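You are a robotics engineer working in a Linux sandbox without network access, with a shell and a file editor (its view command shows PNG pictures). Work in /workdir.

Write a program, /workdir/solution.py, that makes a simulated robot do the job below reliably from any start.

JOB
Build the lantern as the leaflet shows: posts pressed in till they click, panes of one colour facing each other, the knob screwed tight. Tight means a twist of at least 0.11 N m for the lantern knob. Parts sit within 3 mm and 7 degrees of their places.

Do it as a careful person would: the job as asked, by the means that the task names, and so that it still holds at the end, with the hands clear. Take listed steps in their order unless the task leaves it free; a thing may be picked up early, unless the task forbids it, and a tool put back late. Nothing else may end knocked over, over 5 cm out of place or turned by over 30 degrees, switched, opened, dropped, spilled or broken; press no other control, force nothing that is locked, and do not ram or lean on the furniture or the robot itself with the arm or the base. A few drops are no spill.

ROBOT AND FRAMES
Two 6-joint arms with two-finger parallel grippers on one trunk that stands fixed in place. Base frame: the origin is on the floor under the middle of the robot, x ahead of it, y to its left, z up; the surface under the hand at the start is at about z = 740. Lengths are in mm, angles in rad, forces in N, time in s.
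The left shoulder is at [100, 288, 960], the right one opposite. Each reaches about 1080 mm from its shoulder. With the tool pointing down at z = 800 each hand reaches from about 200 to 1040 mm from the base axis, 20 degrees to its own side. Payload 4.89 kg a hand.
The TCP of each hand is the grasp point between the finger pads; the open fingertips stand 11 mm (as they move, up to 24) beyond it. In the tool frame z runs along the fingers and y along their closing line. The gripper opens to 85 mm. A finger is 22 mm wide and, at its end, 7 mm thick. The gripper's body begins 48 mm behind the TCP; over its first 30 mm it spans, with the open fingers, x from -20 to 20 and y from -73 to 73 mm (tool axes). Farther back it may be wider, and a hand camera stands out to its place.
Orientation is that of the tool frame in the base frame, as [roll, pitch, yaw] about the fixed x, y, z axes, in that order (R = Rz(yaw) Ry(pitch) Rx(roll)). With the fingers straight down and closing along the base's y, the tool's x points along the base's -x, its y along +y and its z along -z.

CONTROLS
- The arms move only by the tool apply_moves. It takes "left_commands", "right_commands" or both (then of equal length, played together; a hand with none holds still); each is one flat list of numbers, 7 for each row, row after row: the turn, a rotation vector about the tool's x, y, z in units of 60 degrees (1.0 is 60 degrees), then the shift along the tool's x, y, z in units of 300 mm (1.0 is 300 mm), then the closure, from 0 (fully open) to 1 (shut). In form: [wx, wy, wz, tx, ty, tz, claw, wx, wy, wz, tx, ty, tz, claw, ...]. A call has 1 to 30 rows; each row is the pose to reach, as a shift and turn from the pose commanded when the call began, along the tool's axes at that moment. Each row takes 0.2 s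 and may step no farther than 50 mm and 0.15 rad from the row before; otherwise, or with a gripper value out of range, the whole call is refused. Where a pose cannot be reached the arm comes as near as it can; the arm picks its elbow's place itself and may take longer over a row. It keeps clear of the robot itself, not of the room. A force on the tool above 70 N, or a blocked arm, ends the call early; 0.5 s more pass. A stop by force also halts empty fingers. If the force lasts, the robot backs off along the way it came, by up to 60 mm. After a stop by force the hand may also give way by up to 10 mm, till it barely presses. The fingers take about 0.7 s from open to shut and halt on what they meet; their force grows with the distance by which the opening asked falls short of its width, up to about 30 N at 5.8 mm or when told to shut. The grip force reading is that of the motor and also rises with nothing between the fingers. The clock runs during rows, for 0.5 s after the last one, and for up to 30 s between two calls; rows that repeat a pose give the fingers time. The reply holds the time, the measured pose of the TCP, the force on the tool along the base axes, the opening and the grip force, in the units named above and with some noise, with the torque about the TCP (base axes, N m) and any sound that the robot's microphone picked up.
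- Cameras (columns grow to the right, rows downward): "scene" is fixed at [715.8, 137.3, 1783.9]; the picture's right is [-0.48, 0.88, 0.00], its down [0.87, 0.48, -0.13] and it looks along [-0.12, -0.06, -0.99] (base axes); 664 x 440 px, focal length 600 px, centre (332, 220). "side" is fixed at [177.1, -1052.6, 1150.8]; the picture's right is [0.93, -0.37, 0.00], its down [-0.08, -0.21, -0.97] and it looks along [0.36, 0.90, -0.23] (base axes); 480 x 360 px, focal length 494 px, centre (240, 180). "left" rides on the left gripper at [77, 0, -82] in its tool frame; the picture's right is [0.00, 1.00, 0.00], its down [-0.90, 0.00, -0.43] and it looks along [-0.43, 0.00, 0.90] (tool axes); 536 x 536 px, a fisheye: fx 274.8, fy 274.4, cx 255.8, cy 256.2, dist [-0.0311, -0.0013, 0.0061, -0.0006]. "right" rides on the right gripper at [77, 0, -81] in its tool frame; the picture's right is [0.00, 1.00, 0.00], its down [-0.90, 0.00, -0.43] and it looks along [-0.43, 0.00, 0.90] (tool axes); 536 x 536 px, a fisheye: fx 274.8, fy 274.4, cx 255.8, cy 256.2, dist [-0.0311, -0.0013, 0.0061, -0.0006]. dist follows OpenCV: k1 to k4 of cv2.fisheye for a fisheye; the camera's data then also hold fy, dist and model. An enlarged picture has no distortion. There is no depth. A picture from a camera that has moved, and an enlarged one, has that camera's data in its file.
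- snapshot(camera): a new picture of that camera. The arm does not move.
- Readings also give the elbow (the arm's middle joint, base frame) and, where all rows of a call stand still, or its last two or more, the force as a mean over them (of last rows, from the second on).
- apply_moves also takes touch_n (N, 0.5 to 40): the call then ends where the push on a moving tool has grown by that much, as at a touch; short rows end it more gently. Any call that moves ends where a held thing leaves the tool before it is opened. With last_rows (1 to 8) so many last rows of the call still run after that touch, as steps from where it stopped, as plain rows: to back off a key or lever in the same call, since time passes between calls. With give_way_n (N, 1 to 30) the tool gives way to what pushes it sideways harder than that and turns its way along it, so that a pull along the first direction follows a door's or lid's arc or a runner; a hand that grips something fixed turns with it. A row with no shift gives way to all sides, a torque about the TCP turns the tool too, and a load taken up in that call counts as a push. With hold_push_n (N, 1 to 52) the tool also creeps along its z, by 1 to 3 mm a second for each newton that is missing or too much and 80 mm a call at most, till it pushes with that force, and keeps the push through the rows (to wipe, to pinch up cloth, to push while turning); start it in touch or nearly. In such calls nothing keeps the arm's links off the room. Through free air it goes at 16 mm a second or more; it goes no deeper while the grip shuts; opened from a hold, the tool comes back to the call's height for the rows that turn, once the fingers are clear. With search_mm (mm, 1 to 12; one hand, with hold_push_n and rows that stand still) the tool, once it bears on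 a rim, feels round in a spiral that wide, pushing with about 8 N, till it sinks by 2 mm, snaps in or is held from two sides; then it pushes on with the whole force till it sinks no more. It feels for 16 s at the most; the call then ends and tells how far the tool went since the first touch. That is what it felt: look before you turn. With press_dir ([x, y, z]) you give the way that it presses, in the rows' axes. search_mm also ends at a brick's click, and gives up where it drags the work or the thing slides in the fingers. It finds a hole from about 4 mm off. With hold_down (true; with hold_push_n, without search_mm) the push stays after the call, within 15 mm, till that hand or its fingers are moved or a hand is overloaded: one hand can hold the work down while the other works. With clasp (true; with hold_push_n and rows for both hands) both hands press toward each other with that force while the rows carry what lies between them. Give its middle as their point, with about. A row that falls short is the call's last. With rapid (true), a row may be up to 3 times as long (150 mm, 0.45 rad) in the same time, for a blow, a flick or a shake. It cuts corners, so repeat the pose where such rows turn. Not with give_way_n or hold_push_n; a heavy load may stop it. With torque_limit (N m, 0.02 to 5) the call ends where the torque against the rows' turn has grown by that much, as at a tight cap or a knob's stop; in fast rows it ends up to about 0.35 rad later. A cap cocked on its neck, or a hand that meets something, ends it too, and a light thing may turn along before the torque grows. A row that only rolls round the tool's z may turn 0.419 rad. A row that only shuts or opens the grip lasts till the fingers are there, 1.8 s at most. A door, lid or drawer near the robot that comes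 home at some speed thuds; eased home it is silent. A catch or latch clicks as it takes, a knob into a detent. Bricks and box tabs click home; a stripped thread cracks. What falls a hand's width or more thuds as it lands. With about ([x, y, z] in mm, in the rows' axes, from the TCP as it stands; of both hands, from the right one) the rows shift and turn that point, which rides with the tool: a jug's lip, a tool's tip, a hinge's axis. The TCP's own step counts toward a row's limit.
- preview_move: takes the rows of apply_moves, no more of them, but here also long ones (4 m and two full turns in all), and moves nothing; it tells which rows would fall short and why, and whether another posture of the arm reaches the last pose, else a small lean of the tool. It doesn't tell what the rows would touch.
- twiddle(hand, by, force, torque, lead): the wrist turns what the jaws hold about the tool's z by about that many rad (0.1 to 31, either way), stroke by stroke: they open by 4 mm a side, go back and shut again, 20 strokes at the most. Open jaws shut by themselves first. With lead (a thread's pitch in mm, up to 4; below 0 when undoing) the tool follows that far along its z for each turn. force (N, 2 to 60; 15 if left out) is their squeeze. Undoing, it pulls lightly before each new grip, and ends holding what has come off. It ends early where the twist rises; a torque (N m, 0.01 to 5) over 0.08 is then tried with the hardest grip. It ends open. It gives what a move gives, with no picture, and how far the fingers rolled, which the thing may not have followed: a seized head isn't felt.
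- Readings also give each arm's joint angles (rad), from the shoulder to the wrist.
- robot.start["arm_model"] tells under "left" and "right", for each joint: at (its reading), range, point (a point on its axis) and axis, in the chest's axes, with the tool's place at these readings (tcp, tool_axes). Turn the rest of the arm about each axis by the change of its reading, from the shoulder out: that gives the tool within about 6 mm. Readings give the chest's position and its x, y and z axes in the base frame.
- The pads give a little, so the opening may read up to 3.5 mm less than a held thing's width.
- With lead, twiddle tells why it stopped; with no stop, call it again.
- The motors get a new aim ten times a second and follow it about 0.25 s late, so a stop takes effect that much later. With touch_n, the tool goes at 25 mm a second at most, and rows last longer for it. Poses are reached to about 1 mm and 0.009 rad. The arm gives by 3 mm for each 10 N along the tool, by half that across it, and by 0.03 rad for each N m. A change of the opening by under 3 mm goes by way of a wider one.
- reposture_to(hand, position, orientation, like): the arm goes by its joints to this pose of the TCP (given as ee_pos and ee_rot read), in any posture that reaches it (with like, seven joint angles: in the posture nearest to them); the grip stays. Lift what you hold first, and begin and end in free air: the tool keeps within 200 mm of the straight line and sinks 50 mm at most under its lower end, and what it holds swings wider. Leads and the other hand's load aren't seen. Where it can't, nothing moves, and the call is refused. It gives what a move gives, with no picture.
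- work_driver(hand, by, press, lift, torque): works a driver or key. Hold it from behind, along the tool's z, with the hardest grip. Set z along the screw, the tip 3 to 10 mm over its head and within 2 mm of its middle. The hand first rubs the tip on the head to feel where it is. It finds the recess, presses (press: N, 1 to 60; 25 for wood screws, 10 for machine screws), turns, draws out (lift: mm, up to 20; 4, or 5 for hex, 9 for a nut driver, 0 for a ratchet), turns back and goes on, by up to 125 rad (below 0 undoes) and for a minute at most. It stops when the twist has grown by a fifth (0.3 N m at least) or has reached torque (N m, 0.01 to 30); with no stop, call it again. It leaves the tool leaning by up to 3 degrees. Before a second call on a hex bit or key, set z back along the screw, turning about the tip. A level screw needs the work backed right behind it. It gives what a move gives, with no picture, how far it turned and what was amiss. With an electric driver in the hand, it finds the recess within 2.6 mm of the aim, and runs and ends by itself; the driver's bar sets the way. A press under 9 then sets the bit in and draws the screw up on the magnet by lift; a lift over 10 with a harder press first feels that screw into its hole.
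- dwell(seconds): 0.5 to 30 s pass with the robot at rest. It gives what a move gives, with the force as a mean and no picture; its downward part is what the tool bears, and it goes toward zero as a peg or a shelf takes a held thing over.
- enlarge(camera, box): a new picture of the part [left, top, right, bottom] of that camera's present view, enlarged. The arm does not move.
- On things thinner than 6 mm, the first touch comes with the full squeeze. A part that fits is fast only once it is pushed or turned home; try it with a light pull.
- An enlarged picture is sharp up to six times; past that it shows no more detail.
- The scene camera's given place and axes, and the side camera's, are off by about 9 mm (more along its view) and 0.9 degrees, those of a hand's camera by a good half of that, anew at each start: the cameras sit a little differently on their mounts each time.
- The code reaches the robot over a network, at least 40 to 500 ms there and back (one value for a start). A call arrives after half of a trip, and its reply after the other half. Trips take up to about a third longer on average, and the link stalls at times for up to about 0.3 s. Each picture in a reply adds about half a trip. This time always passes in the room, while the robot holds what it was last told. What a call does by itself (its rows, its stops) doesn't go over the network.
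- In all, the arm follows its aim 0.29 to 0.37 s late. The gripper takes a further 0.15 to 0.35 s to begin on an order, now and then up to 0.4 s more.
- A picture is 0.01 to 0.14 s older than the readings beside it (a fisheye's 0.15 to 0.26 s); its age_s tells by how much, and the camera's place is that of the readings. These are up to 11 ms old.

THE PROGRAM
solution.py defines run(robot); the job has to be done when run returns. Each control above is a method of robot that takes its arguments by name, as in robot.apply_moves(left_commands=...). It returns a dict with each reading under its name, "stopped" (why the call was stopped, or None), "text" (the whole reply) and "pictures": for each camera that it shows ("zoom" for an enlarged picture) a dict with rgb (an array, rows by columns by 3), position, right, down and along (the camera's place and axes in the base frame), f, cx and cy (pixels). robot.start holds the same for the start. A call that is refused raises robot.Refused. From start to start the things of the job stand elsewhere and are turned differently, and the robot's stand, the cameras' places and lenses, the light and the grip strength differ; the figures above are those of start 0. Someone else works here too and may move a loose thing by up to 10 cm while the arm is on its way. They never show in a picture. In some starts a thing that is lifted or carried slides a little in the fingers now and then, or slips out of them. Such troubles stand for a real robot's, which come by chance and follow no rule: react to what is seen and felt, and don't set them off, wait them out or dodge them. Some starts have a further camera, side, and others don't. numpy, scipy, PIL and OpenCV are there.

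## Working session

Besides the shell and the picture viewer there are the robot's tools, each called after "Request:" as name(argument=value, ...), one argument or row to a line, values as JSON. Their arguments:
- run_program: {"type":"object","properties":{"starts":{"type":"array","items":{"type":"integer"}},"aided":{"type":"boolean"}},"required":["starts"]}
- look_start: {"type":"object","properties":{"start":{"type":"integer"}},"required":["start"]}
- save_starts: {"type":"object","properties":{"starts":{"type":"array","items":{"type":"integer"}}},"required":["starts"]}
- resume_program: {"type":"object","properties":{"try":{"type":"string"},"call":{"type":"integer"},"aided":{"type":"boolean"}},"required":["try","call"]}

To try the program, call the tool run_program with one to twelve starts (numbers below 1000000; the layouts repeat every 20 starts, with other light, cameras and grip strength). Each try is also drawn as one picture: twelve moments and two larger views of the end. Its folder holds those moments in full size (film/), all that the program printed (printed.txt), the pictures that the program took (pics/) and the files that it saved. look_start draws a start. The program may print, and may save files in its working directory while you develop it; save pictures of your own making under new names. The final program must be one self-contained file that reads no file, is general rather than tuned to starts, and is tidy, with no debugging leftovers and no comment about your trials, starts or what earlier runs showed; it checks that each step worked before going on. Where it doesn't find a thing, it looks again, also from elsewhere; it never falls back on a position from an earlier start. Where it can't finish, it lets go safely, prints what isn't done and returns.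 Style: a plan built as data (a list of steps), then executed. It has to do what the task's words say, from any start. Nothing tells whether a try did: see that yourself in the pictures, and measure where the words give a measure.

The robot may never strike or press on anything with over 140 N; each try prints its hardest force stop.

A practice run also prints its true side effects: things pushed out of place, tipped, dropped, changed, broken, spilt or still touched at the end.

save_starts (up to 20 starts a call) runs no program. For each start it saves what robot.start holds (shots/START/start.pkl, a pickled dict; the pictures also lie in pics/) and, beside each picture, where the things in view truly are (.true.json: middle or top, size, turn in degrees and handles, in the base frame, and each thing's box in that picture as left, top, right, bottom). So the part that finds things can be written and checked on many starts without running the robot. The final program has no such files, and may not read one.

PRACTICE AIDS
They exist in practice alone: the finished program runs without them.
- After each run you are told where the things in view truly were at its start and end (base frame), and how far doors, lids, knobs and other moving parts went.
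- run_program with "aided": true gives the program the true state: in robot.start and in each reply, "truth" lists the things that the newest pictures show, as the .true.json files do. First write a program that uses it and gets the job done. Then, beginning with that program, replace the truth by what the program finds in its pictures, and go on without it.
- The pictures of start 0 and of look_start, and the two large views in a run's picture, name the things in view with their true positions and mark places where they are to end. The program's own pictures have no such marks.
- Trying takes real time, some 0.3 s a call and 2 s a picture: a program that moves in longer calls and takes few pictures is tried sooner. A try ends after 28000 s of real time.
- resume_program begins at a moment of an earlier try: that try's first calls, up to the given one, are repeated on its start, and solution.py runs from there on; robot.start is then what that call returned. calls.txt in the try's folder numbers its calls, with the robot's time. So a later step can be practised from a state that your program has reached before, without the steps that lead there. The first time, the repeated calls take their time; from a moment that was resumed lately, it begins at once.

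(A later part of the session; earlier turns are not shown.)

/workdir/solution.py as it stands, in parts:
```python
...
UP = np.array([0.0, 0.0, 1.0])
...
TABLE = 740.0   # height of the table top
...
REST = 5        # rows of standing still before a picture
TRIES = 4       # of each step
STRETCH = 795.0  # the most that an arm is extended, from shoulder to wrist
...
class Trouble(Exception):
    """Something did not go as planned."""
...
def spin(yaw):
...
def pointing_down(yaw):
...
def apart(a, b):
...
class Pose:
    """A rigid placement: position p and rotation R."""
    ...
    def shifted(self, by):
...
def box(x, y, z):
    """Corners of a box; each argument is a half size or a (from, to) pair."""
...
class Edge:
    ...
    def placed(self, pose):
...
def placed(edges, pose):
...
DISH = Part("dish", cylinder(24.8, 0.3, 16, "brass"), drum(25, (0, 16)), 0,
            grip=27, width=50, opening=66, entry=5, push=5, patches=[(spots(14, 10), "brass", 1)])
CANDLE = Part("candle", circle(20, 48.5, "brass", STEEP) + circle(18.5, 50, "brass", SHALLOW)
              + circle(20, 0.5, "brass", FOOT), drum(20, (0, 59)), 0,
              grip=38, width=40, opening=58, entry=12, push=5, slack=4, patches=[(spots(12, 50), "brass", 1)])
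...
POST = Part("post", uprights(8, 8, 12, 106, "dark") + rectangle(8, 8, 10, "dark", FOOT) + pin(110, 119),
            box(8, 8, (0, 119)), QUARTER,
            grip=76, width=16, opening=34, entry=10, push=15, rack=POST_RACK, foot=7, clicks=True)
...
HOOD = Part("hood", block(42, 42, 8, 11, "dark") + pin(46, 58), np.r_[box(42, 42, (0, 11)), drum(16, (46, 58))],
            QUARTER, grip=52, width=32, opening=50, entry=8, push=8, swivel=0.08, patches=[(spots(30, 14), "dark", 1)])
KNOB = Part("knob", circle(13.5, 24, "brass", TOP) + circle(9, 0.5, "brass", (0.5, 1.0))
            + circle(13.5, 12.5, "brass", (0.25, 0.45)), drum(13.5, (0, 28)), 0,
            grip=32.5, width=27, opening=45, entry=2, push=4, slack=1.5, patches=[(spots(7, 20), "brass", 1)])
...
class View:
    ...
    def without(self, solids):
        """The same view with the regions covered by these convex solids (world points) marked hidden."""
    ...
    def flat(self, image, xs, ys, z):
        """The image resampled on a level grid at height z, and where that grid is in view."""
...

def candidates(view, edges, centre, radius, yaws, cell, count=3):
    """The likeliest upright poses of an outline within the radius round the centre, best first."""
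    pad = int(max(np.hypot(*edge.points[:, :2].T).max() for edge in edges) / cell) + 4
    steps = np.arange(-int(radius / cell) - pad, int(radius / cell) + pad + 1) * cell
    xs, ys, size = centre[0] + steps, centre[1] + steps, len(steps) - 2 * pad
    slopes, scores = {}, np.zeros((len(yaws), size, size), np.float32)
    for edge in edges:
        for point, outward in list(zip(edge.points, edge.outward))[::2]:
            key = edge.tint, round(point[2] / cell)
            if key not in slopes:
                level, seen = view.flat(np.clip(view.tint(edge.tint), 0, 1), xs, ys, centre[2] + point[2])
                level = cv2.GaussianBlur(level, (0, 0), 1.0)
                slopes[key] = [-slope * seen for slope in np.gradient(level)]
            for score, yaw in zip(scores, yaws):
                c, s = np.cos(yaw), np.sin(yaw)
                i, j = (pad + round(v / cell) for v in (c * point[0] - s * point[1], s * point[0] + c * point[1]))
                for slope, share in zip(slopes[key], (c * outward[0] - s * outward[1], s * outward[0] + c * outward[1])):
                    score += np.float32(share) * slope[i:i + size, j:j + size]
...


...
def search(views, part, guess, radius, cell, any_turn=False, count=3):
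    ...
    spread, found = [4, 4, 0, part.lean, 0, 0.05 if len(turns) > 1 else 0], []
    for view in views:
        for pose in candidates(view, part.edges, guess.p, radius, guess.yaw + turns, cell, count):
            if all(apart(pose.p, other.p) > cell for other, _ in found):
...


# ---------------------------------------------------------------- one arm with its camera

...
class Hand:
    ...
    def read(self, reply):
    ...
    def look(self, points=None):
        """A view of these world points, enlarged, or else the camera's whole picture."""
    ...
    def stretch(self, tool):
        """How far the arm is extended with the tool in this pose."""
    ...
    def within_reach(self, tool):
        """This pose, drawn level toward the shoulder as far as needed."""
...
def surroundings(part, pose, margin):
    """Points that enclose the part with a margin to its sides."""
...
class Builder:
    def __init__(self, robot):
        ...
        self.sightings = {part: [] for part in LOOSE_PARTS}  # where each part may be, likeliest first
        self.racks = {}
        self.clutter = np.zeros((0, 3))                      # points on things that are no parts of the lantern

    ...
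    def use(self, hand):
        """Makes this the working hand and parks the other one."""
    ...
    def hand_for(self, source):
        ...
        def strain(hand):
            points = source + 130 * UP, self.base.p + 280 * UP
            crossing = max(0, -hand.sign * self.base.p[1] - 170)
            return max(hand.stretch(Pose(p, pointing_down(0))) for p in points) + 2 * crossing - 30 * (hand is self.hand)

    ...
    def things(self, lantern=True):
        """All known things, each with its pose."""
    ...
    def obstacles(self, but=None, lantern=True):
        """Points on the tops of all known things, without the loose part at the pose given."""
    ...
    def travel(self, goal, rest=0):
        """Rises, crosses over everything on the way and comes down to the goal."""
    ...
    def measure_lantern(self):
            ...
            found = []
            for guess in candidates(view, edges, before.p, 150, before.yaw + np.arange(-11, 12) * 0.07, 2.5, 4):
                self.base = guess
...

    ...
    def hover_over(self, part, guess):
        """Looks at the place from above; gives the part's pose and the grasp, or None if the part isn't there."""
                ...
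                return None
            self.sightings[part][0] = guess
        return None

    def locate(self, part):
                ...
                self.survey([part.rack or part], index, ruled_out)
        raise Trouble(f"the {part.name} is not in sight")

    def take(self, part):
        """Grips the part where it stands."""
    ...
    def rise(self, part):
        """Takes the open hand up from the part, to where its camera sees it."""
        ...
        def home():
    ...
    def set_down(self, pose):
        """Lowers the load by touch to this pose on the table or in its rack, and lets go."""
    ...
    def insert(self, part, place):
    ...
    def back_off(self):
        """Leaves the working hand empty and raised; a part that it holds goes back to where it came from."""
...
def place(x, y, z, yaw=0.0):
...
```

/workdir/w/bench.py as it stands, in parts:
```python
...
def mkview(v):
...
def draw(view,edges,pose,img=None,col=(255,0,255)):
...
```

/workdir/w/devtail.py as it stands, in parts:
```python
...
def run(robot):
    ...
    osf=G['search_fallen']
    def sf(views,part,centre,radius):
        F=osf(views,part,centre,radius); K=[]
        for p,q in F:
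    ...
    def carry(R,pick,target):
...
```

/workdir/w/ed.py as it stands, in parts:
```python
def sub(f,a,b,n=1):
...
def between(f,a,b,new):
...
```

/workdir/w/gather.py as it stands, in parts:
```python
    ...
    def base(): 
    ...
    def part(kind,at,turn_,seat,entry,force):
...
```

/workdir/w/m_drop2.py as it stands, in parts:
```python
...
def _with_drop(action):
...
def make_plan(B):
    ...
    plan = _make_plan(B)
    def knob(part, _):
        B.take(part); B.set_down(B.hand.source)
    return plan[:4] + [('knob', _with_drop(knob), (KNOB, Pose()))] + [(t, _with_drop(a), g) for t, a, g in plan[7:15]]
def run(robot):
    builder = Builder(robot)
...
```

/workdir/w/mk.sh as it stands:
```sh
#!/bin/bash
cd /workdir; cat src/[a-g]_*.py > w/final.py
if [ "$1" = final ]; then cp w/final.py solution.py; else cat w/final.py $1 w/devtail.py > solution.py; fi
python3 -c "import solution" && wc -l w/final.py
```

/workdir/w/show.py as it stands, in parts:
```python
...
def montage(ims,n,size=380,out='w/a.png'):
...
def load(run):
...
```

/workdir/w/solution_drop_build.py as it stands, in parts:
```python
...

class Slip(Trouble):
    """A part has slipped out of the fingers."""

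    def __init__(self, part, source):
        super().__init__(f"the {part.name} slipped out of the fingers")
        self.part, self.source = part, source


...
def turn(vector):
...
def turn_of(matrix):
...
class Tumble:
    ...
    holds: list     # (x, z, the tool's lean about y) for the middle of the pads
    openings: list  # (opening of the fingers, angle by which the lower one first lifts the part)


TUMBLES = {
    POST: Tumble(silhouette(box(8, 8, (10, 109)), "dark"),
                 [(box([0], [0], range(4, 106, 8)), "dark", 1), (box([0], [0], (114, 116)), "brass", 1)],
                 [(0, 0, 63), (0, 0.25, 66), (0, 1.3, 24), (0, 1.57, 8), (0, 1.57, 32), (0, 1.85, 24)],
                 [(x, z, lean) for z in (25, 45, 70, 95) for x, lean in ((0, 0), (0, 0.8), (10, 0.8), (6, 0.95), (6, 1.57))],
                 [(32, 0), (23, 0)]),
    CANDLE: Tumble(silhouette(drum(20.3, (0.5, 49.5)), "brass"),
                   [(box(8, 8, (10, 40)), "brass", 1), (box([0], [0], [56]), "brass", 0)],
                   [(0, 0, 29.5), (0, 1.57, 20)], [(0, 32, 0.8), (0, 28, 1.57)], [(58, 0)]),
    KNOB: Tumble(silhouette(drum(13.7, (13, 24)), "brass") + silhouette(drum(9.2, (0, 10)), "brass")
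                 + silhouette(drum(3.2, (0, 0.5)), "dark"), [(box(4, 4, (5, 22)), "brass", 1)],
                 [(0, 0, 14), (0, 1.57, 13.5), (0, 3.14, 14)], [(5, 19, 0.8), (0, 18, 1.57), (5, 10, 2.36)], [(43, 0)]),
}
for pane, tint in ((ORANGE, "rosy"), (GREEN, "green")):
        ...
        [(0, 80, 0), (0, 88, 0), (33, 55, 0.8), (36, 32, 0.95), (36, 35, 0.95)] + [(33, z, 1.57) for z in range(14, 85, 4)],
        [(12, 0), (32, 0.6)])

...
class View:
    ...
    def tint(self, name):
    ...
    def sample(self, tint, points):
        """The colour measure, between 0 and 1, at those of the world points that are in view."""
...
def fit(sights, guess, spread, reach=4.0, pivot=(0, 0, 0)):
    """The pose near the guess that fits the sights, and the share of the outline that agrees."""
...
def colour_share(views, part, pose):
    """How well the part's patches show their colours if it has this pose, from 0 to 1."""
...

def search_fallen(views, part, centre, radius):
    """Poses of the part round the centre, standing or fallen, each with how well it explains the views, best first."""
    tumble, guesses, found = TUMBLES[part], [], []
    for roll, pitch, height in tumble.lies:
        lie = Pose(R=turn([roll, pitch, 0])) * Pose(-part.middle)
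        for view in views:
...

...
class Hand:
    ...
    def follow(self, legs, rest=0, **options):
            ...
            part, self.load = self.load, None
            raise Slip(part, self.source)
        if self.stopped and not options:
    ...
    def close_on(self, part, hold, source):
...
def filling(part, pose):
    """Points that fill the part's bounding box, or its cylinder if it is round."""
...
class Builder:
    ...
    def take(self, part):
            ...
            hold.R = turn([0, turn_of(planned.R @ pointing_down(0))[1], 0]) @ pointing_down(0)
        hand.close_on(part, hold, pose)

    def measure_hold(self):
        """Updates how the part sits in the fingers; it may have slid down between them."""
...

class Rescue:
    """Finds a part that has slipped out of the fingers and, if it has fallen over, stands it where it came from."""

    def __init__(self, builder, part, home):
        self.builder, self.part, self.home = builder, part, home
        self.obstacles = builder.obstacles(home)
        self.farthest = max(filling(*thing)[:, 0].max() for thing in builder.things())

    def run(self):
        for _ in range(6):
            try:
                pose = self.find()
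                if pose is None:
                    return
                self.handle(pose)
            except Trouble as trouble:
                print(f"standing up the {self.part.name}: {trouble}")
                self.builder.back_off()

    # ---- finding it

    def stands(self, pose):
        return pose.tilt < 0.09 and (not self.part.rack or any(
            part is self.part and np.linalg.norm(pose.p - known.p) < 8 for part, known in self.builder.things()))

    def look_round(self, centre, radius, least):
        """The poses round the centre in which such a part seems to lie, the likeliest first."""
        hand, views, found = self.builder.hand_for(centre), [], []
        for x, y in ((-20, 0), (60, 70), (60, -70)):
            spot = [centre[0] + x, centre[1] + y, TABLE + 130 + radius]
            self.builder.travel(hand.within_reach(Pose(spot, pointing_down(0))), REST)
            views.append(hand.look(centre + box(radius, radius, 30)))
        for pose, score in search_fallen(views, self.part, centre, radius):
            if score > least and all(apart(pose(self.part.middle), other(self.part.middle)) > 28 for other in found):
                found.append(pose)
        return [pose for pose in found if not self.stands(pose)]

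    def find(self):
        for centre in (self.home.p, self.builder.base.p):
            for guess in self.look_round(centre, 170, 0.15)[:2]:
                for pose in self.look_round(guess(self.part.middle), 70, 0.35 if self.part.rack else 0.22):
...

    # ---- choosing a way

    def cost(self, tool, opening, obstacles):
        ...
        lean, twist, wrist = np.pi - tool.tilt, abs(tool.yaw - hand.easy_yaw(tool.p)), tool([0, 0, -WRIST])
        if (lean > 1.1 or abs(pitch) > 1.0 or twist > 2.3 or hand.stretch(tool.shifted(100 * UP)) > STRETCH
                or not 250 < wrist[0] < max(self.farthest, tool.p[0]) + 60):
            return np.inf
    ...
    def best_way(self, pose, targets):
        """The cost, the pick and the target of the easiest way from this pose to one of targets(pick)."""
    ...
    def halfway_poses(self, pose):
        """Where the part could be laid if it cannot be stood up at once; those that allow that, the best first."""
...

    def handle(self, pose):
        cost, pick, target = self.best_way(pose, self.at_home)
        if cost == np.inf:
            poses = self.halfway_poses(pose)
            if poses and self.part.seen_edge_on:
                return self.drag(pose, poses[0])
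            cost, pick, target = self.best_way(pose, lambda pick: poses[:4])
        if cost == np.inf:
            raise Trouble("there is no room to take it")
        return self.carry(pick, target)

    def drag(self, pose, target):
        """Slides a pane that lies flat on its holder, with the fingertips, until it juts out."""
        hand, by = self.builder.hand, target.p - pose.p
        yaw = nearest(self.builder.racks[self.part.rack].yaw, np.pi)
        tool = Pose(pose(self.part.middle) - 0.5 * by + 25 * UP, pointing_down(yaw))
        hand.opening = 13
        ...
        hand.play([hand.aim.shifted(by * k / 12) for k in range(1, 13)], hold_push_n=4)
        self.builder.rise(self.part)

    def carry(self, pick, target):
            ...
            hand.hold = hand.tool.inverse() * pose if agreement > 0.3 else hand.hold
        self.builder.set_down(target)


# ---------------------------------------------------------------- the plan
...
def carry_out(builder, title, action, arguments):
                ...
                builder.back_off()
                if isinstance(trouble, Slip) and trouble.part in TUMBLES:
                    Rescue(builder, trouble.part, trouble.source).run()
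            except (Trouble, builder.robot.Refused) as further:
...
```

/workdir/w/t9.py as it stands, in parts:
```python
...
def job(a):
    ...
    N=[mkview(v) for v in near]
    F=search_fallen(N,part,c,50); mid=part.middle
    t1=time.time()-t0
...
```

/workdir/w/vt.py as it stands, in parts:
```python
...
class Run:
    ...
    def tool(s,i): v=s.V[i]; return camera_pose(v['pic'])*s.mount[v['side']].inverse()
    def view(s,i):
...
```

```bash
cd /workdir && cat w/ed.py && cat > w/e3.py <<'EOF'
import sys; sys.path.insert(0,'w')
from ed import *
sub('a','''class Slip(Trouble):
    """A part has slipped out of the fingers."""

    def __init__(self, part, source):
        super().__init__(f"the {part.name} slipped out of the fingers")
        self.part, self.source = part, source
''','''class Lost(Trouble):
    """A part is neither in the fingers nor known to stand anywhere."""

    def __init__(self, part, how):
        super().__init__(f"the {part.name} {how}")
        self.part = part
''')
sub('d','raise Slip(part, self.source)','raise Lost(part, "slipped out of the fingers")')
sub('e','''        raise Trouble(f"the {part.name} is not in sight")

    def take''','''        raise Lost(part, "is not in sight")

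    def take''')
sub('e','''        self.racks = {}
''','''        self.homes = {}                                      # where each kind of part was last taken from
        self.racks = {}
''')
sub('e','''        hand.close_on(part, hold, pose)
''','''        hand.close_on(part, hold, pose)
        self.homes[part] = pose
''')
sub('e','''            crossing = max(0, -hand.sign * self.base.p[1] - 170)
''','''            crossing = max(0, *(-hand.sign * p[1] - 170 for p in points))
''')
sub('e','''            self.sightings[part][0] = guess
        return None''','''            self.sightings[part][:1] = [guess]
        return None''')
sub('c','''def search_fallen(views, part, centre, radius):
    """Poses of the part round the centre, standing or fallen, each with how well it explains the views, best first."""
''','''def search_fallen(views, part, centre, radius, known):
    """Poses of the part round the centre, standing or fallen, each with how well it explains the views, best first.

    The known solids are not mistaken for it.
    """
''')
sub('c','''    tumble, guesses, found = TUMBLES[part], [], []
''','''    tumble, guesses, found = TUMBLES[part], [], []
    masked = [view.without(known) for view in views]
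''')
sub('c','''        for view in views:
            for pose in candidates(view, placed(tumble''','''        for view in masked:
            for pose in candidates(view, placed(tumble''')
between('f','class Rescue:','    # ---- choosing a way','''class Rescue:
    """Finds a part that has fallen over and stands it where it came from."""

    def __init__(self, builder, part):
        self.builder, self.part, self.home = builder, part, builder.homes[part]
        self.last_seen = self.home(part.middle)
        self.obstacles = builder.obstacles(self.home)
        self.farthest = max(filling(*thing)[:, 0].max() for thing in builder.things())
        self.others = [(other, pose) for other, pose in builder.things() if apart(pose.p, self.home.p) > 15]

    def run(self):
        for _ in range(TRIES + 1):
            try:
                if self.is_home() or not any(self.handle(pose) for pose in self.find()):
                    return
            except Trouble as trouble:
                print(f"standing up the {self.part.name}: {trouble}")
                self.builder.back_off()

    # ---- finding it

    def hand_near(self, point):
        return self.builder.use(self.builder.hands[int(point[1] < 0)])

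    def is_home(self):
        if apart(self.last_seen, self.home.p) > 5:
            return False
        self.hand_near(self.home.p)
        found = self.builder.hover_over(self.part, self.home)
        if found:
            sightings = self.builder.sightings[self.part]
            sightings[:] = [found[0]] + [pose for pose in sightings if apart(pose.p, found[0].p) > 15 and self.part.rack]
        return bool(found)

    def stands(self, pose):
        """Whether a part with this pose can be taken in the usual way."""
        return pose.tilt < 0.09 and (not self.part.rack or any(
            other is self.part and apart(pose.p, known.p) < 10 for other, known in self.others))

    def look_round(self, centre, radius, least):
        """The poses round the centre in which such a part seems to lie, the likeliest first."""
        hand, views, found = self.hand_near(centre), [], []
        for x, y in ((-20, 0), (60, 70), (60, -70)):
            spot = [centre[0] + x, centre[1] + y, TABLE + 130 + radius]
            self.builder.travel(hand.within_reach(Pose(spot, pointing_down(0))), REST)
            views.append(hand.look(centre + box(radius, radius, 30)))
        alike = [surroundings(other, pose, 3) for other, pose in self.others if other in TUMBLES[self.part].alike]
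        for pose, score in search_fallen(views, self.part, centre, radius, alike):
            if score > least and all(apart(pose(self.part.middle), other(self.part.middle)) > 28 for other in found):
                found.append(pose)
        return [pose for pose in found if not self.stands(pose)]

    def find(self):
        """Looks near where the part was last seen, then wider, then round the lantern."""
        least = 0.35 if self.part.rack else 0.22
        found = self.look_round(self.last_seen, 70, least)
        for centre in (self.last_seen, self.builder.base.p):
            for guess in [] if found else self.look_round(centre, 170, 0.15)[:2]:
                found = found or self.look_round(guess(self.part.middle), 70, least)
        return found

''')
sub('f','''        if (lean > 1.1 or abs(pitch) > 1.0 or twist > 2.3 or hand.stretch(tool.shifted(100 * UP)) > STRETCH
                or not 250 < wrist[0] < max(self.farthest, tool.p[0]) + 60):''','''        if (lean > 1.1 or abs(pitch) > 1.0 or twist > 2.3 or hand.stretch(tool.shifted(100 * UP)) > STRETCH
                or hand.sign * wrist[1] < -170 or not 250 < wrist[0] < max(self.farthest, tool.p[0]) + 60):''')
between('f','    def handle(self, pose):','    def drag(self','''    def handle(self, pose):
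        """Brings the part home or a stage nearer to it; tells whether there was room for that."""
        self.last_seen = pose(self.part.middle)
        self.hand_near(self.last_seen)
        cost, pick, target = self.best_way(pose, self.at_home)
        if cost == np.inf:
            poses = self.halfway_poses(pose)
            if poses and self.part.seen_edge_on:
                self.drag(pose, poses[0])
                return True
            cost, pick, target = self.best_way(pose, lambda pick: poses[:4])
        if cost < np.inf:
            self.carry(pick, target)
        return cost < np.inf

''')
sub('f','''        self.builder.rise(self.part)
''','''        self.last_seen = target(self.part.middle)
        self.builder.rise(self.part)
''')
sub('f','''        self.builder.set_down(target)
''','''        self.builder.set_down(target)
        self.last_seen = self.home.p if target.tilt < 1 else target(part.middle)
''')
sub('g','''                if isinstance(trouble, Slip) and trouble.part in TUMBLES:
                    Rescue(builder, trouble.part, trouble.source).run()''','''                if isinstance(trouble, Lost) and trouble.part in TUMBLES and trouble.part in builder.homes:
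                    Rescue(builder, trouble.part).run()''')
sub('b','''    openings: list  # (opening of the fingers, angle by which the lower one first lifts the part)
''','''    openings: list  # (opening of the fingers, angle by which the lower one first lifts the part)
    alike: list     # the parts that have its colour
''')
sub('b','[(32, 0), (23, 0)]),','[(32, 0), (23, 0)], [POST, HOOD]),')
sub('b','[(58, 0)]),','[(58, 0)], [DISH, KNOB]),')
sub('b','''[(5, 19, 0.8), (0, 18, 1.57), (5, 10, 2.36)], [(43, 0)]),''','''[(5, 19, 0.8), (0, 18, 1.57), (5, 10, 2.36)],
                 [(43, 0)], [DISH, CANDLE]),''')
sub('b','[(12, 0), (32, 0.6)])','[(12, 0), (32, 0.6)], [pane])')
EOF
python3 w/e3.py && sed -i 's/def sf(views,part,centre,radius):/def sf(views,part,centre,radius,known):/; s/F=osf(views,part,centre,radius); K=\[\]/F=osf(views,part,centre,radius,known); K=[]; OUT[-1]["fallen"]=(part.name,centre,radius,known)/' w/devtail.py && w/mk.sh final && cp keep/final_020.py solution.py
cat > w/t14.py <<'EOF'
exec(open('w/bench.py').read())
V=load('023_start2')['views']
known=[surroundings(POST,Pose([x,y,747],spin(-.1)),3) for x,y in((755.5,154.5),(801.2,149.6))]+[surroundings(POST,Pose(V[61]['base'][0],V[61]['base'][1])*place(48,-48,16),3)]
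for i,c,r in((61,[710,159,800],170),(64,[668,35,740],170),(67,[707,120,762],70)):
    t=time.time(); F=search_fallen([mkview(v) for v in V[i-2:i+1]],POST,np.array(c,float),r,known)
    print(i,[(f'{q:.2f}',p(POST.middle).round(),round(np.degrees(p.tilt))) for p,q in F[:3]],time.time()-t)
EOF
python3 w/t14.py
```

```text
def sub(f,a,b,n=1):
    f='/workdir/src/'+{'a':'a_geometry','b':'b_models','c':'c_vision','d':'d_hand','e':'e_builder','f':'f_rescue','g':'g_plan'}[f]+'.py'
    s=open(f).read(); assert s.count(a)>=1,(f,a); assert n==0 or s.count(a)==1,('many',a); open(f,'w').write(s.replace(a,b))
def between(f,a,b,new):
    f='/workdir/src/'+{'a':'a_geometry','b':'b_models','c':'c_vision','d':'d_hand','e':'e_builder','f':'f_rescue','g':'g_plan'}[f]+'.py'
    s=open(f).read(); i=s.index(a); j=s.index(b,i+1) if b else len(s); open(f,'w').write(s[:i]+new+s[j:])
1447 w/final.py
61 [('0.14', array([711., 127., 757.]), 90), ('0.12', array([709., 137., 764.]), 91), ('0.12', array([709., 137., 764.]), 89)] 6.441799640655518
64 [('0.13', array([702., 127., 748.]), 91), ('0.13', array([702., 127., 748.]), 89), ('0.13', array([702., 127., 747.]), 91)] 5.532661199569702
67 [('0.26', array([718., 125., 764.]), 110), ('0.21', array([712., 123., 758.]), 105), ('0.17', array([717., 125., 748.]), 90)] 3.9065325260162354
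```

```bash
cd /workdir && cat > w/t15.py <<'EOF'
exec(open('w/bench.py').read())
V=load('023_start2')['views']
for i in (67,75): print([ (t['centre'],t['tilt'],t['yaw'],t['foot_top_z']) for t in V[i]['truth'] if t['name'].endswith('post')])
tb=TUMBLES[POST]; ims=[]
for i in (67,):
    views=[mkview(v) for v in V[i-2:i+1]]
    lie=Pose(R=turn([0,1.57,0]))*Pose(-POST.middle)
    pose=Pose([711,126,748],spin(-.1))
    for reach in (8,3):
        pose,q=fit([(v,placed(tb.edges,lie)) for v in views],pose,[6,6,6,.12,.12,.12],reach)
    print(pose.p,np.degrees(turn_of(pose.R)),q,colour_share(views,tb,pose*lie),[[v.sample(t,(pose*lie)(p)).round(1) for v in views] for p,t,w in tb.patches])
    for v in views: ims.append(('',draw(v,tb.edges,pose*lie)))
    for v in views: ims.append(('',np.dstack([np.clip(v.tint('dark')*128+64,0,255).astype(np.uint8)]*3)))
montage(ims,3,420)
EOF
python3 w/t15.py
```

```text
[([723.0, -5.0, 816.0], 0, -81.0, [756.0, 875.0]), ([711.0, 126.0, 748.0], 90, -98.0, [740.0, 756.0]), ([756.0, 156.0, 806.0], 0, -98.0, [747.0, 866.0]), ([801.0, 150.0, 806.0], 0, -98.0, [747.0, 866.0])]
[([723.0, -5.0, 816.0], 0, -81.0, [756.0, 875.0]), ([710.0, 124.0, 748.0], 90, -99.0, [740.0, 756.0]), ([653.0, 150.0, 755.0], 98, 32.0, [738.0, 771.0]), ([789.0, 120.0, 807.0], 10, -126.0, [747.0, 867.0])]
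[711.54833236 125.90514275 747.88498556] [-0.4295956   0.25068498 -8.14532156] 0.7291275093186659 1.0 [[array([1., 1., 1., 1., 1., 1., 1., 1., 1., 1., 1., 1., 1.], dtype=float32), array([0.9, 1. , 1. , 1. , 1. , 1. , 1. , 1. , 1. , 1. , 1. , 1. , 1. ],
      dtype=float32), array([1., 1., 1., 1., 1., 1., 1., 1., 1., 1., 1., 1., 1.], dtype=float32)], [array([0.9, 0.9], dtype=float32), array([1., 1.], dtype=float32), array([1. , 0.9], dtype=float32)]]
```

View /workdir/w/a.png

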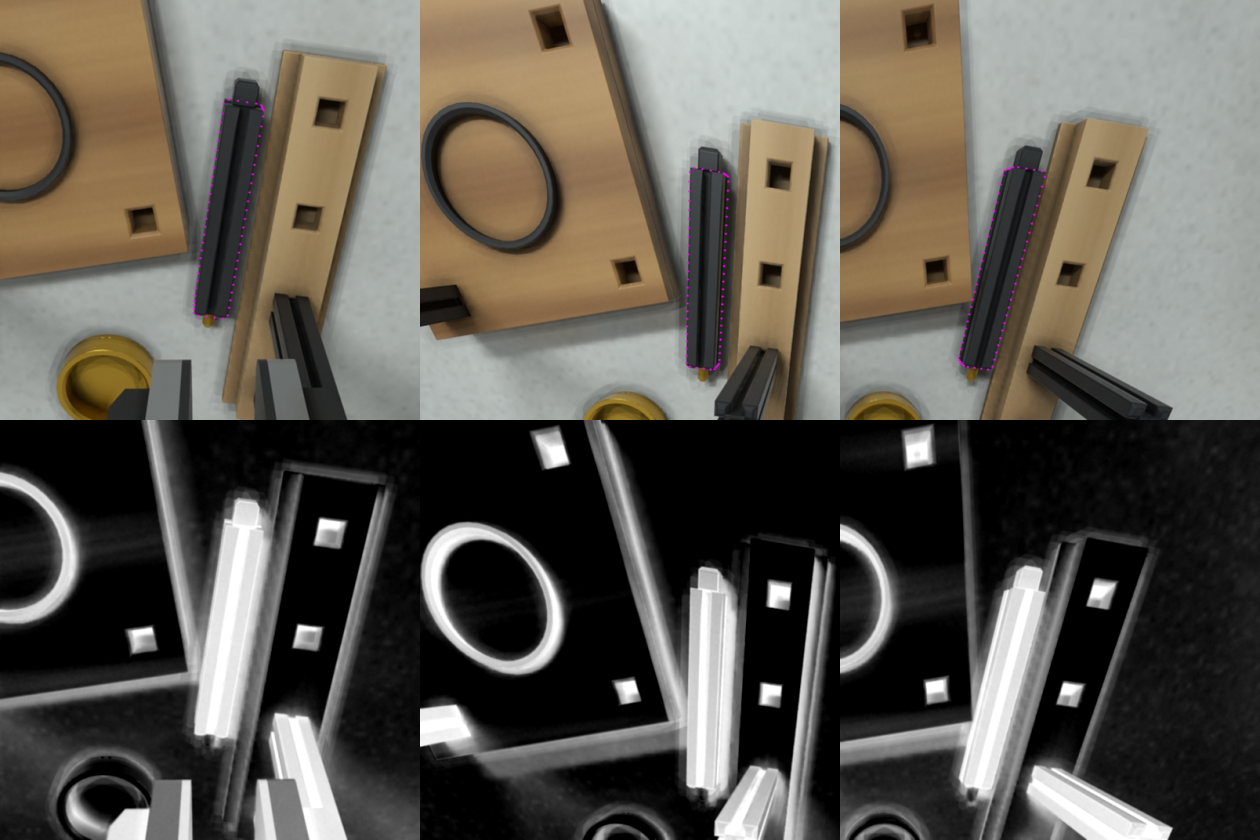

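```bash
cd /workdir && cat > w/t15.py <<'EOF'
exec(open('w/bench.py').read())
V=load('023_start2')['views']
tb=TUMBLES[POST]; part=POST
for i,c,r in((61,[710,159,800],170),(67,[707,120,762],70)):
    views=[mkview(v) for v in V[i-2:i+1]]
    lie=Pose(R=turn([0,1.57,0]))*Pose(-POST.middle)
    for view in views:
        for pose in candidates(view, placed(tb.edges, lie), [*c[:2], 748], r, np.arange(0, 6.28, 0.1), 3.0):
            if apart(pose.p,[711,126])>25: continue
            for p in (pose,pose*Pose(R=spin(np.pi))):
                s=f'{p.p.round()} {np.degrees(p.yaw):.0f} cs{colour_share(views,tb,p*lie):.2f}'
                for reach in (8,3):
                    p,q=fit([(v,placed(tb.edges,lie)) for v in views],p,[6,6,6,.12,.12,.12],reach)
                    s+=f' -> {p.p.round()} {np.degrees(turn_of(spin(-p.yaw)@p.R)).round()} q{q:.2f}'
                print(i,s,f'cs{colour_share(views,tb,p*lie):.2f}')
EOF
python3 w/t15.py
```

```text
61 [704. 132. 748.] -0 cs0.20 -> [706. 133. 752.] [ 10. -13.  -1.] q0.30 -> [706. 133. 753.] [ 10. -12.  -1.] q0.28 cs0.20
61 [704. 132. 748.] 180 cs0.20 -> [706. 133. 752.] [-10.  13.  -1.] q0.30 -> [706. 133. 753.] [-10.  12.  -1.] q0.28 cs0.20
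67 [704. 129. 748.] 172 cs0.20 -> [703. 129. 743.] [1. 9. 0.] q0.39 -> [703. 129. 743.] [2. 8. 0.] q0.39 cs0.20
67 [704. 129. 748.] -8 cs0.20 -> [703. 129. 743.] [-1. -9.  0.] q0.39 -> [703. 129. 743.] [-2. -8.  0.] q0.39 cs0.20
67 [722. 126. 748.] 172 cs0.20 -> [719. 127. 741.] [21.  6.  1.] q0.42 -> [720. 128. 739.] [22.  3.  1.] q0.53 cs0.20
67 [722. 126. 748.] -8 cs0.20 -> [719. 127. 741.] [-21.  -6.   1.] q0.42 -> [720. 128. 739.] [-22.  -3.   1.] q0.53 cs0.20
67 [704. 132. 748.] -5 cs0.20 -> [708. 132. 749.] [ -4. -15.   0.] q0.35 -> [709. 132. 748.] [ -4. -14.   0.] q0.36 cs0.20
67 [704. 132. 748.] 175 cs0.20 -> [708. 132. 749.] [ 4. 15.  0.] q0.36 -> [709. 132. 748.] [ 4. 14.  0.] q0.36 cs0.20
67 [713. 111. 748.] -165 cs0.19 -> [713. 111. 745.] [18.  3.  0.] q0.13 -> [713. 111. 744.] [19.  4.  1.] q0.14 cs0.19
67 [713. 111. 748.] 15 cs0.17 -> [713. 111. 745.] [-18.  -3.   0.] q0.13 -> [713. 111. 744.] [-19.  -4.   1.] q0.14 cs0.17
67 [704. 126. 748.] 172 cs0.20 -> [706. 127. 748.] [ 0. -0. -0.] q0.61 -> [705. 127. 748.] [ 1. -0. -0.] q0.61 cs0.20
67 [704. 126. 748.] -8 cs0.20 -> [706. 127. 748.] [-0.  0. -0.] q0.61 -> [705. 127. 748.] [-1.  0. -0.] q0.61 cs0.20
```

```bash
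cd /workdir && cat > w/e4.py <<'EOF'
import sys; sys.path.insert(0,'w')
from ed import *
sub('c','def candidates(view, edges,','def candidates(views, edges,')
sub('c','''                level, seen = view.flat(np.clip(view.tint(edge.tint), 0, 1), xs, ys, centre[2] + point[2])
                level = cv2.GaussianBlur(level, (0, 0), 1.0)
                slopes[key] = [-slope * seen for slope in np.gradient(level)]
''','''                levels = [view.flat(np.clip(view.tint(edge.tint), 0, 1), xs, ys, centre[2] + point[2]) for view in views]
                slopes[key] = -sum(np.array(np.gradient(cv2.GaussianBlur(level, (0, 0), 1.0))) * seen
                                   for level, seen in levels)
''')
sub('c','candidates(view, part.edges, guess.p','candidates([view], part.edges, guess.p')
sub('e','candidates(view, edges, before.p','candidates([view], edges, before.p')
between('c','    tumble, guesses, found = TUMBLES[part]','# ---------------------------------------------------------------- one arm','''    tumble, masked, guesses = TUMBLES[part], [view.without(known) for view in views], []
    spread = [6, 6, 6, 0.12, 0.12, 0.12] if part.rack else [6, 6, 0, 0, 0, 0.2]

    def refine(pose, lie):
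        for reach in (8, 3):
            pose, agreement = fit([(view, placed(tumble.edges, lie)) for view in views], pose, spread, reach)
        return pose * lie, agreement * colour_share(views, tumble, pose * lie)

    for roll, pitch, height in tumble.lies:
        lie = Pose(R=turn([roll, pitch, 0])) * Pose(-part.middle)
        for pose in candidates(masked, placed(tumble.edges, lie), [*centre[:2], TABLE + height], radius,
                               np.arange(0, 6.28, 0.1), 3.0, 4):
            guesses += [(pose * Pose([along, 0, 0], spin(yaw)), lie)
                        for yaw in (0, np.pi)[:1 + (pitch > 1)] for along in ((0, -5, 5, -10, 10) if pitch else (0,))]
    guesses.sort(key=lambda guess: -colour_share(views, tumble, guess[0] * guess[1]))
    return sorted((refine(*guess) for guess in guesses[:40]), key=lambda result: -result[1])


''')
EOF
python3 w/e4.py && w/mk.sh final && cp keep/final_020.py solution.py && python3 w/t14.py && sed -i 's/F=search_fallen(N,part,c,50)/F=search_fallen(N,part,c,70,[])/' w/t9.py && python3 w/t9.py "post candle knob orange pane green pane" | sort -k3,3 -k5,5n | cut -c1-150
```

```text
Traceback (most recent call last):
  File "/workdir/w/e4.py", line 13, in <module>
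    between('c','    tumble, guesses, found = TUMBLES[part]','# ---------------------------------------------------------------- one arm','''    tumble, masked, guesses = TUMBLES[part], [view.without(known) for view in views], []
    ~~~~~~~^^^^^^^^^^^^^^^^^^^^^^^^^^^^^^^^^^^^^^^^^^^^^^^^^^^^^^^^^^^^^^^^^^^^^^^^^^^^^^^^^^^^^^^^^^^^^^^^^^^^^^^^^^^^^^^^^^^^^^^^^^^^^^^^^^^^^^^^^^^^^^^^^^^^^^^^^^^^^^^^^^^^^^^^^^^^^^^^^^^^^^^^^^^^^^^^^^^^^^^^^^^^^^^^^^^^^^^^^^
  File "/workdir/w/ed.py", line 6, in between
    s=open(f).read(); i=s.index(a); j=s.index(b,i+1) if b else len(s); open(f,'w').write(s[:i]+new+s[j:])
                                      ~~~~~~~^^^^^^^
ValueError: substring not found
```

```bash
cd /workdir && tail -n 5 src/c_vision.py | cut -c1-80; head -n 3 src/d_hand.py; python3 - <<'EOF'
s=open('w/e4.py').read()
i=s.index("between('c'")
t="import sys; sys.path.insert(0,'w')\nfrom ed import *\n"+s[i:].replace("'# ---------------------------------------------------------------- one arm'","None")
exec(t)
EOF
w/mk.sh final && cp keep/final_020.py solution.py && python3 w/t14.py && sed -i 's/F=search_fallen(N,part,c,50)/F=search_fallen(N,part,c,70,[])/' w/t9.py && python3 w/t9.py "post candle knob orange pane green pane" | sort -k3,3 -k5,5n | cut -c1-150
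```

```text
            pose, agreement = fit([(view, placed(tumble.edges, lie)) for view in
        found.append((pose * lie, agreement * colour_share(views, tumble, pose *
    return sorted(found, key=lambda result: -result[1])


# ---------------------------------------------------------------- one arm with its camera

def gripper_solids(width):
1449 w/final.py
61 [('0.18', array([659., 315., 805.]), 35), ('0.11', array([712., 131., 749.]), 90), ('0.11', array([653., 344., 795.]), 10)] 3.247885227203369
64 [('0.60', array([712., 126., 747.]), 90), ('0.60', array([712., 126., 747.]), 90), ('0.60', array([712., 126., 747.]), 90)] 3.169074773788452
67 [('0.73', array([712., 126., 748.]), 90), ('0.73', array([712., 126., 748.]), 90), ('0.41', array([713., 127., 743.]), 84)] 2.8580567836761475
0 2 candle tilt 0.0 | q0.59 e[0.1 0.4 0.5] t0 | next q0.10 e[ 0.8  1.1 -9. ] t90 3s
2 2 candle tilt 0.0 | q0.59 e[-0.3  0.6  0.5] t0 | next q0.11 e[ 3.3 -9.7 -9. ] t90 4s
3 2 candle tilt 0.0 | q0.64 e[-0.3  0.3  0.5] t0 | next q0.18 e[ 70.4 -57.4  -9. ] t90 4s
4 2 candle tilt 0.0 | q0.60 e[-0.2 -0.4  0.5] t0 | next q0.11 e[ 7.9 -8.2 -9. ] t90 3s
5 2 candle tilt 0.0 | q0.65 e[0.7 0.1 0.5] t0 | next q0.13 e[ -3.2 -11.2  -9. ] t90 2s
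6 2 candle tilt 0.0 | q0.61 e[ 1.6 -0.5  0.5] t0 | next q0.09 e[ 4.7 -9.6 -9. ] t90 3s
7 2 candle tilt 0.0 | q0.60 e[-0.4 -0.1  0.5] t0 | next q0.10 e[ 2.8  9.1 -9. ] t90 3s
9 2 candle tilt 0.0 | q0.61 e[ 0.6 -0.4  0.5] t0 | next q0.10 e[ 3.7 -9.6 -9. ] t90 4s
1 2 candle tilt 90.0 | q0.60 e[-0.8  0.4  0. ] t90 | next q0.52 e[ 8.  -1.8  0. ] t90 3s
0 7 green pane tilt 0.0 | q0.56 e[ 1.  -0.5 -1.9] t0 | next q0.31 e[  5.2 -13.9  -1.6] t1 4s
0 8 green pane tilt 15.0 | q0.59 e[ 0.4 -1.6 -0.8] t15 | next q0.39 e[-1.1  3.5  6.4] t3 4s
1 7 green pane tilt 54.0 | q0.73 e[ 0.2  0.3 -1.3] t53 | next q0.34 e[-30.8  10.1  18.4] t8 5s
2 7 green pane tilt 31.0 | q0.63 e[ 0.2  1.  -1.9] t31 | next q0.31 e[-20.3 -11.3  -7.6] t7 6s
2 9 green pane tilt 112.0 | q0.67 e[ 0.7  0.3 -2. ] t113 | next q0.67 e[ 0.7  0.3 -2. ] t67 4s
3 7 green pane tilt 31.0 | q0.70 e[-0.1 -0.2 -0.8] t31 | next q0.31 e[-15.1 -10.4  -8.1] t8 5s
3 9 green pane tilt 109.0 | q0.78 e[-0.4  0.2 -0.7] t109 | next q0.78 e[-0.4  0.2 -0.7] t71 5s
4 7 green pane tilt 31.0 | q0.69 e[ 0.8  0.6 -1. ] t31 | next q0.51 e[ 56.6  40.4 -11.7] t1 5s
6 7 green pane tilt 31.0 | q0.70 e[ 1. -0. -1.] t31 | next q0.37 e[69.4  4.2 -9.1] t4 4s
7 7 green pane tilt 61.0 | q0.64 e[-0.7 -0.6 -1.3] t61 | next q0.33 e[ -7.1   0.8 -12.2] t101 6s
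8 6 green pane tilt 31.0 | q0.64 e[-0.1 -0.2 -0.6] t31 | next q0.25 e[-23.  -18.4  -8.5] t12 5s
9 7 green pane tilt 31.0 | q0.71 e[ 0.6 -0.1 -1.3] t31 | next q0.48 e[-11.1   3.   -6.7] t17 6s
9 9 green pane tilt 108.0 | q0.70 e[ 0.  -0.1 -1.7] t71 | next q0.39 e[-2.4 -2.  18.9] t66 6s
1 0 knob tilt 0.0 | q0.26 e[ 0.1 -0.   0. ] t0 | next q0.21 e[ 0.7 -0.1 -0.5] t90 7s
2 0 knob tilt 0.0 | q0.26 e[0.4 0.6 0. ] t0 | next q0.19 e[ 0.7  1.1 -0.5] t90 9s
4 0 knob tilt 0.0 | q0.23 e[ 0.7 -0.9  0. ] t0 | next q0.18 e[ 0.9 -1.  -0.5] t90 8s
5 0 knob tilt 0.0 | q0.30 e[ 1.2 -0.3  0. ] t0 | next q0.18 e[ 2.1 -0.3 -0.5] t90 9s
7 0 knob tilt 0.0 | q0.26 e[0.4 0.2 0. ] t0 | next q0.19 e[ 0.7  0.4 -0.5] t90 8s
8 0 knob tilt 0.0 | q0.26 e[ 1.6 -0.3  0. ] t0 | next q0.18 e[ 2.4  1.6 -0.5] t90 7s
9 0 knob tilt 0.0 | q0.25 e[1.5 0.9 0. ] t0 | next q0.17 e[ 1.7  1.7 -0.5] t90 9s
3 0 knob tilt 90.0 | q0.32 e[-0.8  0.  -0.5] t90 | next q0.21 e[-3.2 -0.5  0. ] t180 6s
0 0 knob tilt 180.0 | q0.44 e[-0.4  0.3  0. ] t180 | next q0.20 e[-1.4  1.4 -0.5] t90 8s
6 0 knob tilt 180.0 | q0.42 e[ 1.  -0.2  0. ] t180 | next q0.19 e[ 1.5 -0.8 -0.5] t90 8s
0 6 orange pane tilt 31.0 | q0.69 e[ 0.9 -0.2 -0.6] t31 | next q0.42 e[ 67.8  15.  -10.2] t3 4s
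1 6 orange pane tilt 31.0 | q0.73 e[-0.1  0.8 -1.2] t31 | next q0.41 e[-20.4   8.3   5.5] t4 4s
1 8 orange pane tilt 108.0 | q0.74 e[ 0.3 -0.4 -1.6] t107 | next q0.74 e[ 0.3 -0.4 -1.6] t73 6s
2 6 orange pane tilt 0.0 | q0.49 e[-0.1  0.6 -0.7] t0 | next q0.32 e[ 0.9 -9.3  7.3] t17 4s
2 8 orange pane tilt 54.0 | q0.78 e[ 0.5  0.4 -1. ] t54 | next q0.38 e[13.2  1.9 12.8] t32 4s
3 6 orange pane tilt 0.0 | q0.57 e[ 0.7  0.7 -1.1] t2 | next q0.52 e[60.6 41.8 36.5] t14 5s
3 8 orange pane tilt 54.0 | q0.79 e[-1.   0.2 -0.5] t54 | next q0.51 e[7.  5.7 9.9] t37 4s
4 6 orange pane tilt 0.0 | q0.55 e[70.1 52.8 15.7] t11 | next q0.53 e[1.1 0.3 1.5] t2 4s
4 8 orange pane tilt 54.0 | q0.84 e[ 0.9 -0.7  0.1] t54 | next q0.52 e[  6.4   2.9 -12.1] t73 4s
5 6 orange pane tilt 31.0 | q0.76 e[ 1.  -0.2 -0.8] t31 | next q0.51 e[-9.6 -1.1 -6.1] t17 4s
6 6 orange pane tilt 2.0 | q0.58 e[ 1.  -0.9 -0.7] t2 | next q0.38 e[2.9 1.5 8.7] t14 4s
6 8 orange pane tilt 54.0 | q0.74 e[ 0.7  0.  -0.5] t54 | next q0.37 e[  9.4  -9.1 -31.2] t96 5s
7 6 orange pane tilt 17.0 | q0.37 e[-52.7 -15.3 -20.3] t1 | next q0.35 e[-0.2 -0.2 -1.6] t17 4s
8 5 orange pane tilt 31.0 | q0.71 e[-0.5 -0.2 -0.5] t31 | next q0.34 e[ 21.8   0.5 -35.8] t95 6s
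9 6 orange pane tilt 0.0 | q0.46 e[ 2.1 -0.9 -0.2] t3 | next q0.12 e[-3.6 -2.4 17. ] t10 4s
9 8 orange pane tilt 54.0 | q0.81 e[ 0.6  0.3 -0.5] t54 | next q0.37 e[11.8  0.7 -8.8] t54 4s
1 4 post tilt 0.0 | q0.76 e[ 0.2 -0.  -1.5] t0 | next q0.70 e[46.  -7.4 -1.1] t0 3s
1 5 post tilt 0.0 | q0.74 e[-45.8   7.1  -1.4] t0 | next q0.73 e[-0.2 -0.2 -1.5] t0 3s
3 5 post tilt 0.0 | q0.74 e[45.4  0.2 -0.6] t0 | next q0.71 e[-0.9  0.1 -0.8] t0 3s
4 4 post tilt 0.0 | q0.70 e[ 0.2 -0.6 -0.7] t0 | next q0.68 e[46.6 -1.  -0.7] t0 3s
4 5 post tilt 0.0 | q0.67 e[-45.5  -0.2  -0. ] t0 | next q0.67 e[46.7 -0.7 -0.2] t0 3s
6 4 post tilt 0.0 | q0.75 e[ 1.7 -0.2 -0.5] t0 | next q0.62 e[47.3  7.7 -0.8] t0 3s
6 5 post tilt 0.0 | q0.67 e[ 0.9 -0.6  0.3] t0 | next q0.62 e[46.4  7.5 -0.5] t0 3s
7 4 post tilt 0.0 | q0.67 e[-1.  -0.   0.3] t0 | next q0.64 e[43.4 14.  -0.8] t0 3s
7 5 post tilt 0.0 | q0.78 e[-0.3 -0.4 -0.8] t0 | next q0.46 e[ 80.  -11.7   6.8] t0 4s
8 3 post tilt 0.0 | q0.74 e[-0.4 -0.3 -0.2] t0 | next q0.69 e[44.9 -8.1 -0.5] t0 5s
8 4 post tilt 0.0 | q0.74 e[ 0.2 -0.5 -0.2] t0 | next q0.72 e[-45.1   6.6  -0.4] t0 3s
9 4 post tilt 0.0 | q0.77 e[ 0.2 -0.2 -0.7] t0 | next q0.74 e[46.3  1.  -0.9] t0 3s
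0 5 post tilt 13.0 | q0.68 e[ 0.4 -0.8 -1.9] t13 | next q0.63 e[33.9  7.1 -2.9] t0 3s
9 5 post tilt 79.0 | q0.86 e[48.3 58.8 32.3] t0 | next q0.78 e[ 0.3 -0.2 -0.4] t78 4s
2 4 post tilt 83.0 | q0.56 e[62.1 70.4 31.6] t0 | next q0.56 e[-0.  -0.5  0.5] t83 3s
0 4 post tilt 90.0 | q0.78 e[0.4 0.1 1.1] t90 | next q0.14 e[-1.5  9.2  1.6] t90 3s
3 4 post tilt 90.0 | q0.59 e[-0.5 -0.1  0.8] t90 | next q0.12 e[ 4.6 10.8  1.6] t90 4s
5 5 post tilt 91.0 | q0.65 e[ 0.9 -1.   0.7] t92 | next q0.12 e[ 3.6  8.5 -0. ] t89 3s
5 4 post tilt 97.0 | q0.64 e[-0.1  0.6  1.1] t98 | next q0.53 e[ 2.3 -0.  -9. ] t93 3s
2 5 post tilt 109.0 | q0.66 e[-0.3  0.2 -0.5] t110 | next q0.61 e[ 55.6 -26.   42.7] t0 4s
```

```bash
cd /workdir && cat > w/e5.py <<'EOF'
import sys; sys.path.insert(0,'w')
from ed import *
between('c','    tumble, masked, guesses = TUMBLES[part]',None,'''    tumble, masked, found = TUMBLES[part], [view.without(known) for view in views], []
    spread = [6, 6, 6, 0.12, 0.12, 0.12] if part.rack else [6, 6, 0, 0, 0, 0.2]
    shifts = box(range(-12, 13, 4), range(-6, 7, 3), [0]) if part is POST else np.zeros((1, 3))
    for roll, pitch, height in tumble.lies:
        lie = Pose(R=turn([roll, pitch, 0])) * Pose(-part.middle)
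        edges = placed(tumble.edges, lie)
        for spot, yaw in product(candidates(masked, edges, [*centre[:2], TABLE + height], radius,
                                            np.arange(0, 6.28, 0.1), 3.0, 4), (0, np.pi)[:1 + (pitch > 1)]):
            pose = spot * Pose(max(shifts, key=lambda shift: colour_share(views, tumble, spot * Pose(shift, spin(yaw)) * lie)
                                   - 0.005 * np.linalg.norm(shift)), spin(yaw))
            for reach in (8, 3):
                pose, agreement = fit([(view, edges) for view in views], pose, spread, reach)
            found.append((pose * lie, agreement * colour_share(views, tumble, pose * lie)))
    return sorted(found, key=lambda result: -result[1])


''')
between('f','    def stands(self, pose):','    def look_round','''    def stands(self, pose):
        """Whether this is a part that can be taken in the usual way."""
        middle, tilt = pose(self.part.middle), np.arccos(abs(pose.R[2, 2]) if self.part.seen_edge_on else pose.R[2, 2])
        return tilt < 0.3 and (not self.part.rack or any(
            other.height == self.part.height and apart(middle, known.p) < 14 for other, known in self.others))

''')
sub('f','least = 0.35 if self.part.rack else 0.22','least = 0.4 if self.part.rack else 0.24')
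EOF
python3 w/e5.py && w/mk.sh final && cp keep/final_020.py solution.py && python3 w/t14.py && python3 w/t9.py "post" | sort -k3,3 -k5,5n | cut -c1-150 | tail -9
python3 - <<'EOF'
s=open('/workdir/w/m_drop2.py').read()
i=s.index("    def knob(part, _)"); j=s.index("def run(robot)")
open('/workdir/w/m_pane.py','w').write(s[:i]+"    return plan[:4] + plan[7:11] + [(t, _with_drop(a), g) for t, a, g in plan[11:15]]\n"+s[j:])
open('/workdir/w/m_post.py','w').write(s[:i]+"    return plan[:4] + [(t, _with_drop(a), g) for t, a, g in plan[7:11]]\n"+s[j:])
EOF
w/mk.sh w/m_pane.py
```

```text
1448 w/final.py
61 [('0.20', array([723., 133., 762.]), 89), ('0.14', array([711., 127., 757.]), 90), ('0.13', array([660., 313., 805.]), 31)] 4.377090692520142
64 [('0.60', array([712., 126., 747.]), 90), ('0.30', array([712., 128., 744.]), 90), ('0.19', array([707., 120., 762.]), 89)] 3.7830002307891846
67 [('0.73', array([712., 126., 748.]), 90), ('0.73', array([712., 126., 748.]), 90), ('0.73', array([712., 126., 748.]), 90)] 3.5228216648101807
9 4 post tilt 0.0 | q0.77 e[ 0.2 -0.2 -0.7] t0 | next q0.74 e[46.3  1.  -0.9] t0 3s
0 5 post tilt 13.0 | q0.68 e[ 0.4 -0.8 -1.9] t13 | next q0.63 e[33.9  7.1 -2.9] t0 4s
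9 5 post tilt 79.0 | q0.86 e[48.3 58.8 32.3] t0 | next q0.78 e[ 0.3 -0.2 -0.4] t78 3s
2 4 post tilt 83.0 | q0.56 e[62.1 70.4 31.6] t0 | next q0.56 e[-0.  -0.5  0.5] t83 6s
0 4 post tilt 90.0 | q0.78 e[0.4 0.1 1.1] t90 | next q0.27 e[-1.1  7.3 12.8] t90 4s
3 4 post tilt 90.0 | q0.58 e[-0.5 -0.3  0.6] t90 | next q0.11 e[ 5.4  9.7 -3.4] t97 4s
5 5 post tilt 91.0 | q0.57 e[ 0.3 -0.7 -0.3] t91 | next q0.12 e[ 3.6  8.6 -0. ] t91 5s
5 4 post tilt 97.0 | q0.64 e[-0.1  0.6  1.1] t98 | next q0.47 e[ 2.4  0.2 -7.8] t91 4s
2 5 post tilt 109.0 | q0.67 e[-0.3  0.2 -0.5] t110 | next q0.61 e[ 55.6 -26.   42.7] t0 4s
1448 w/final.py
```

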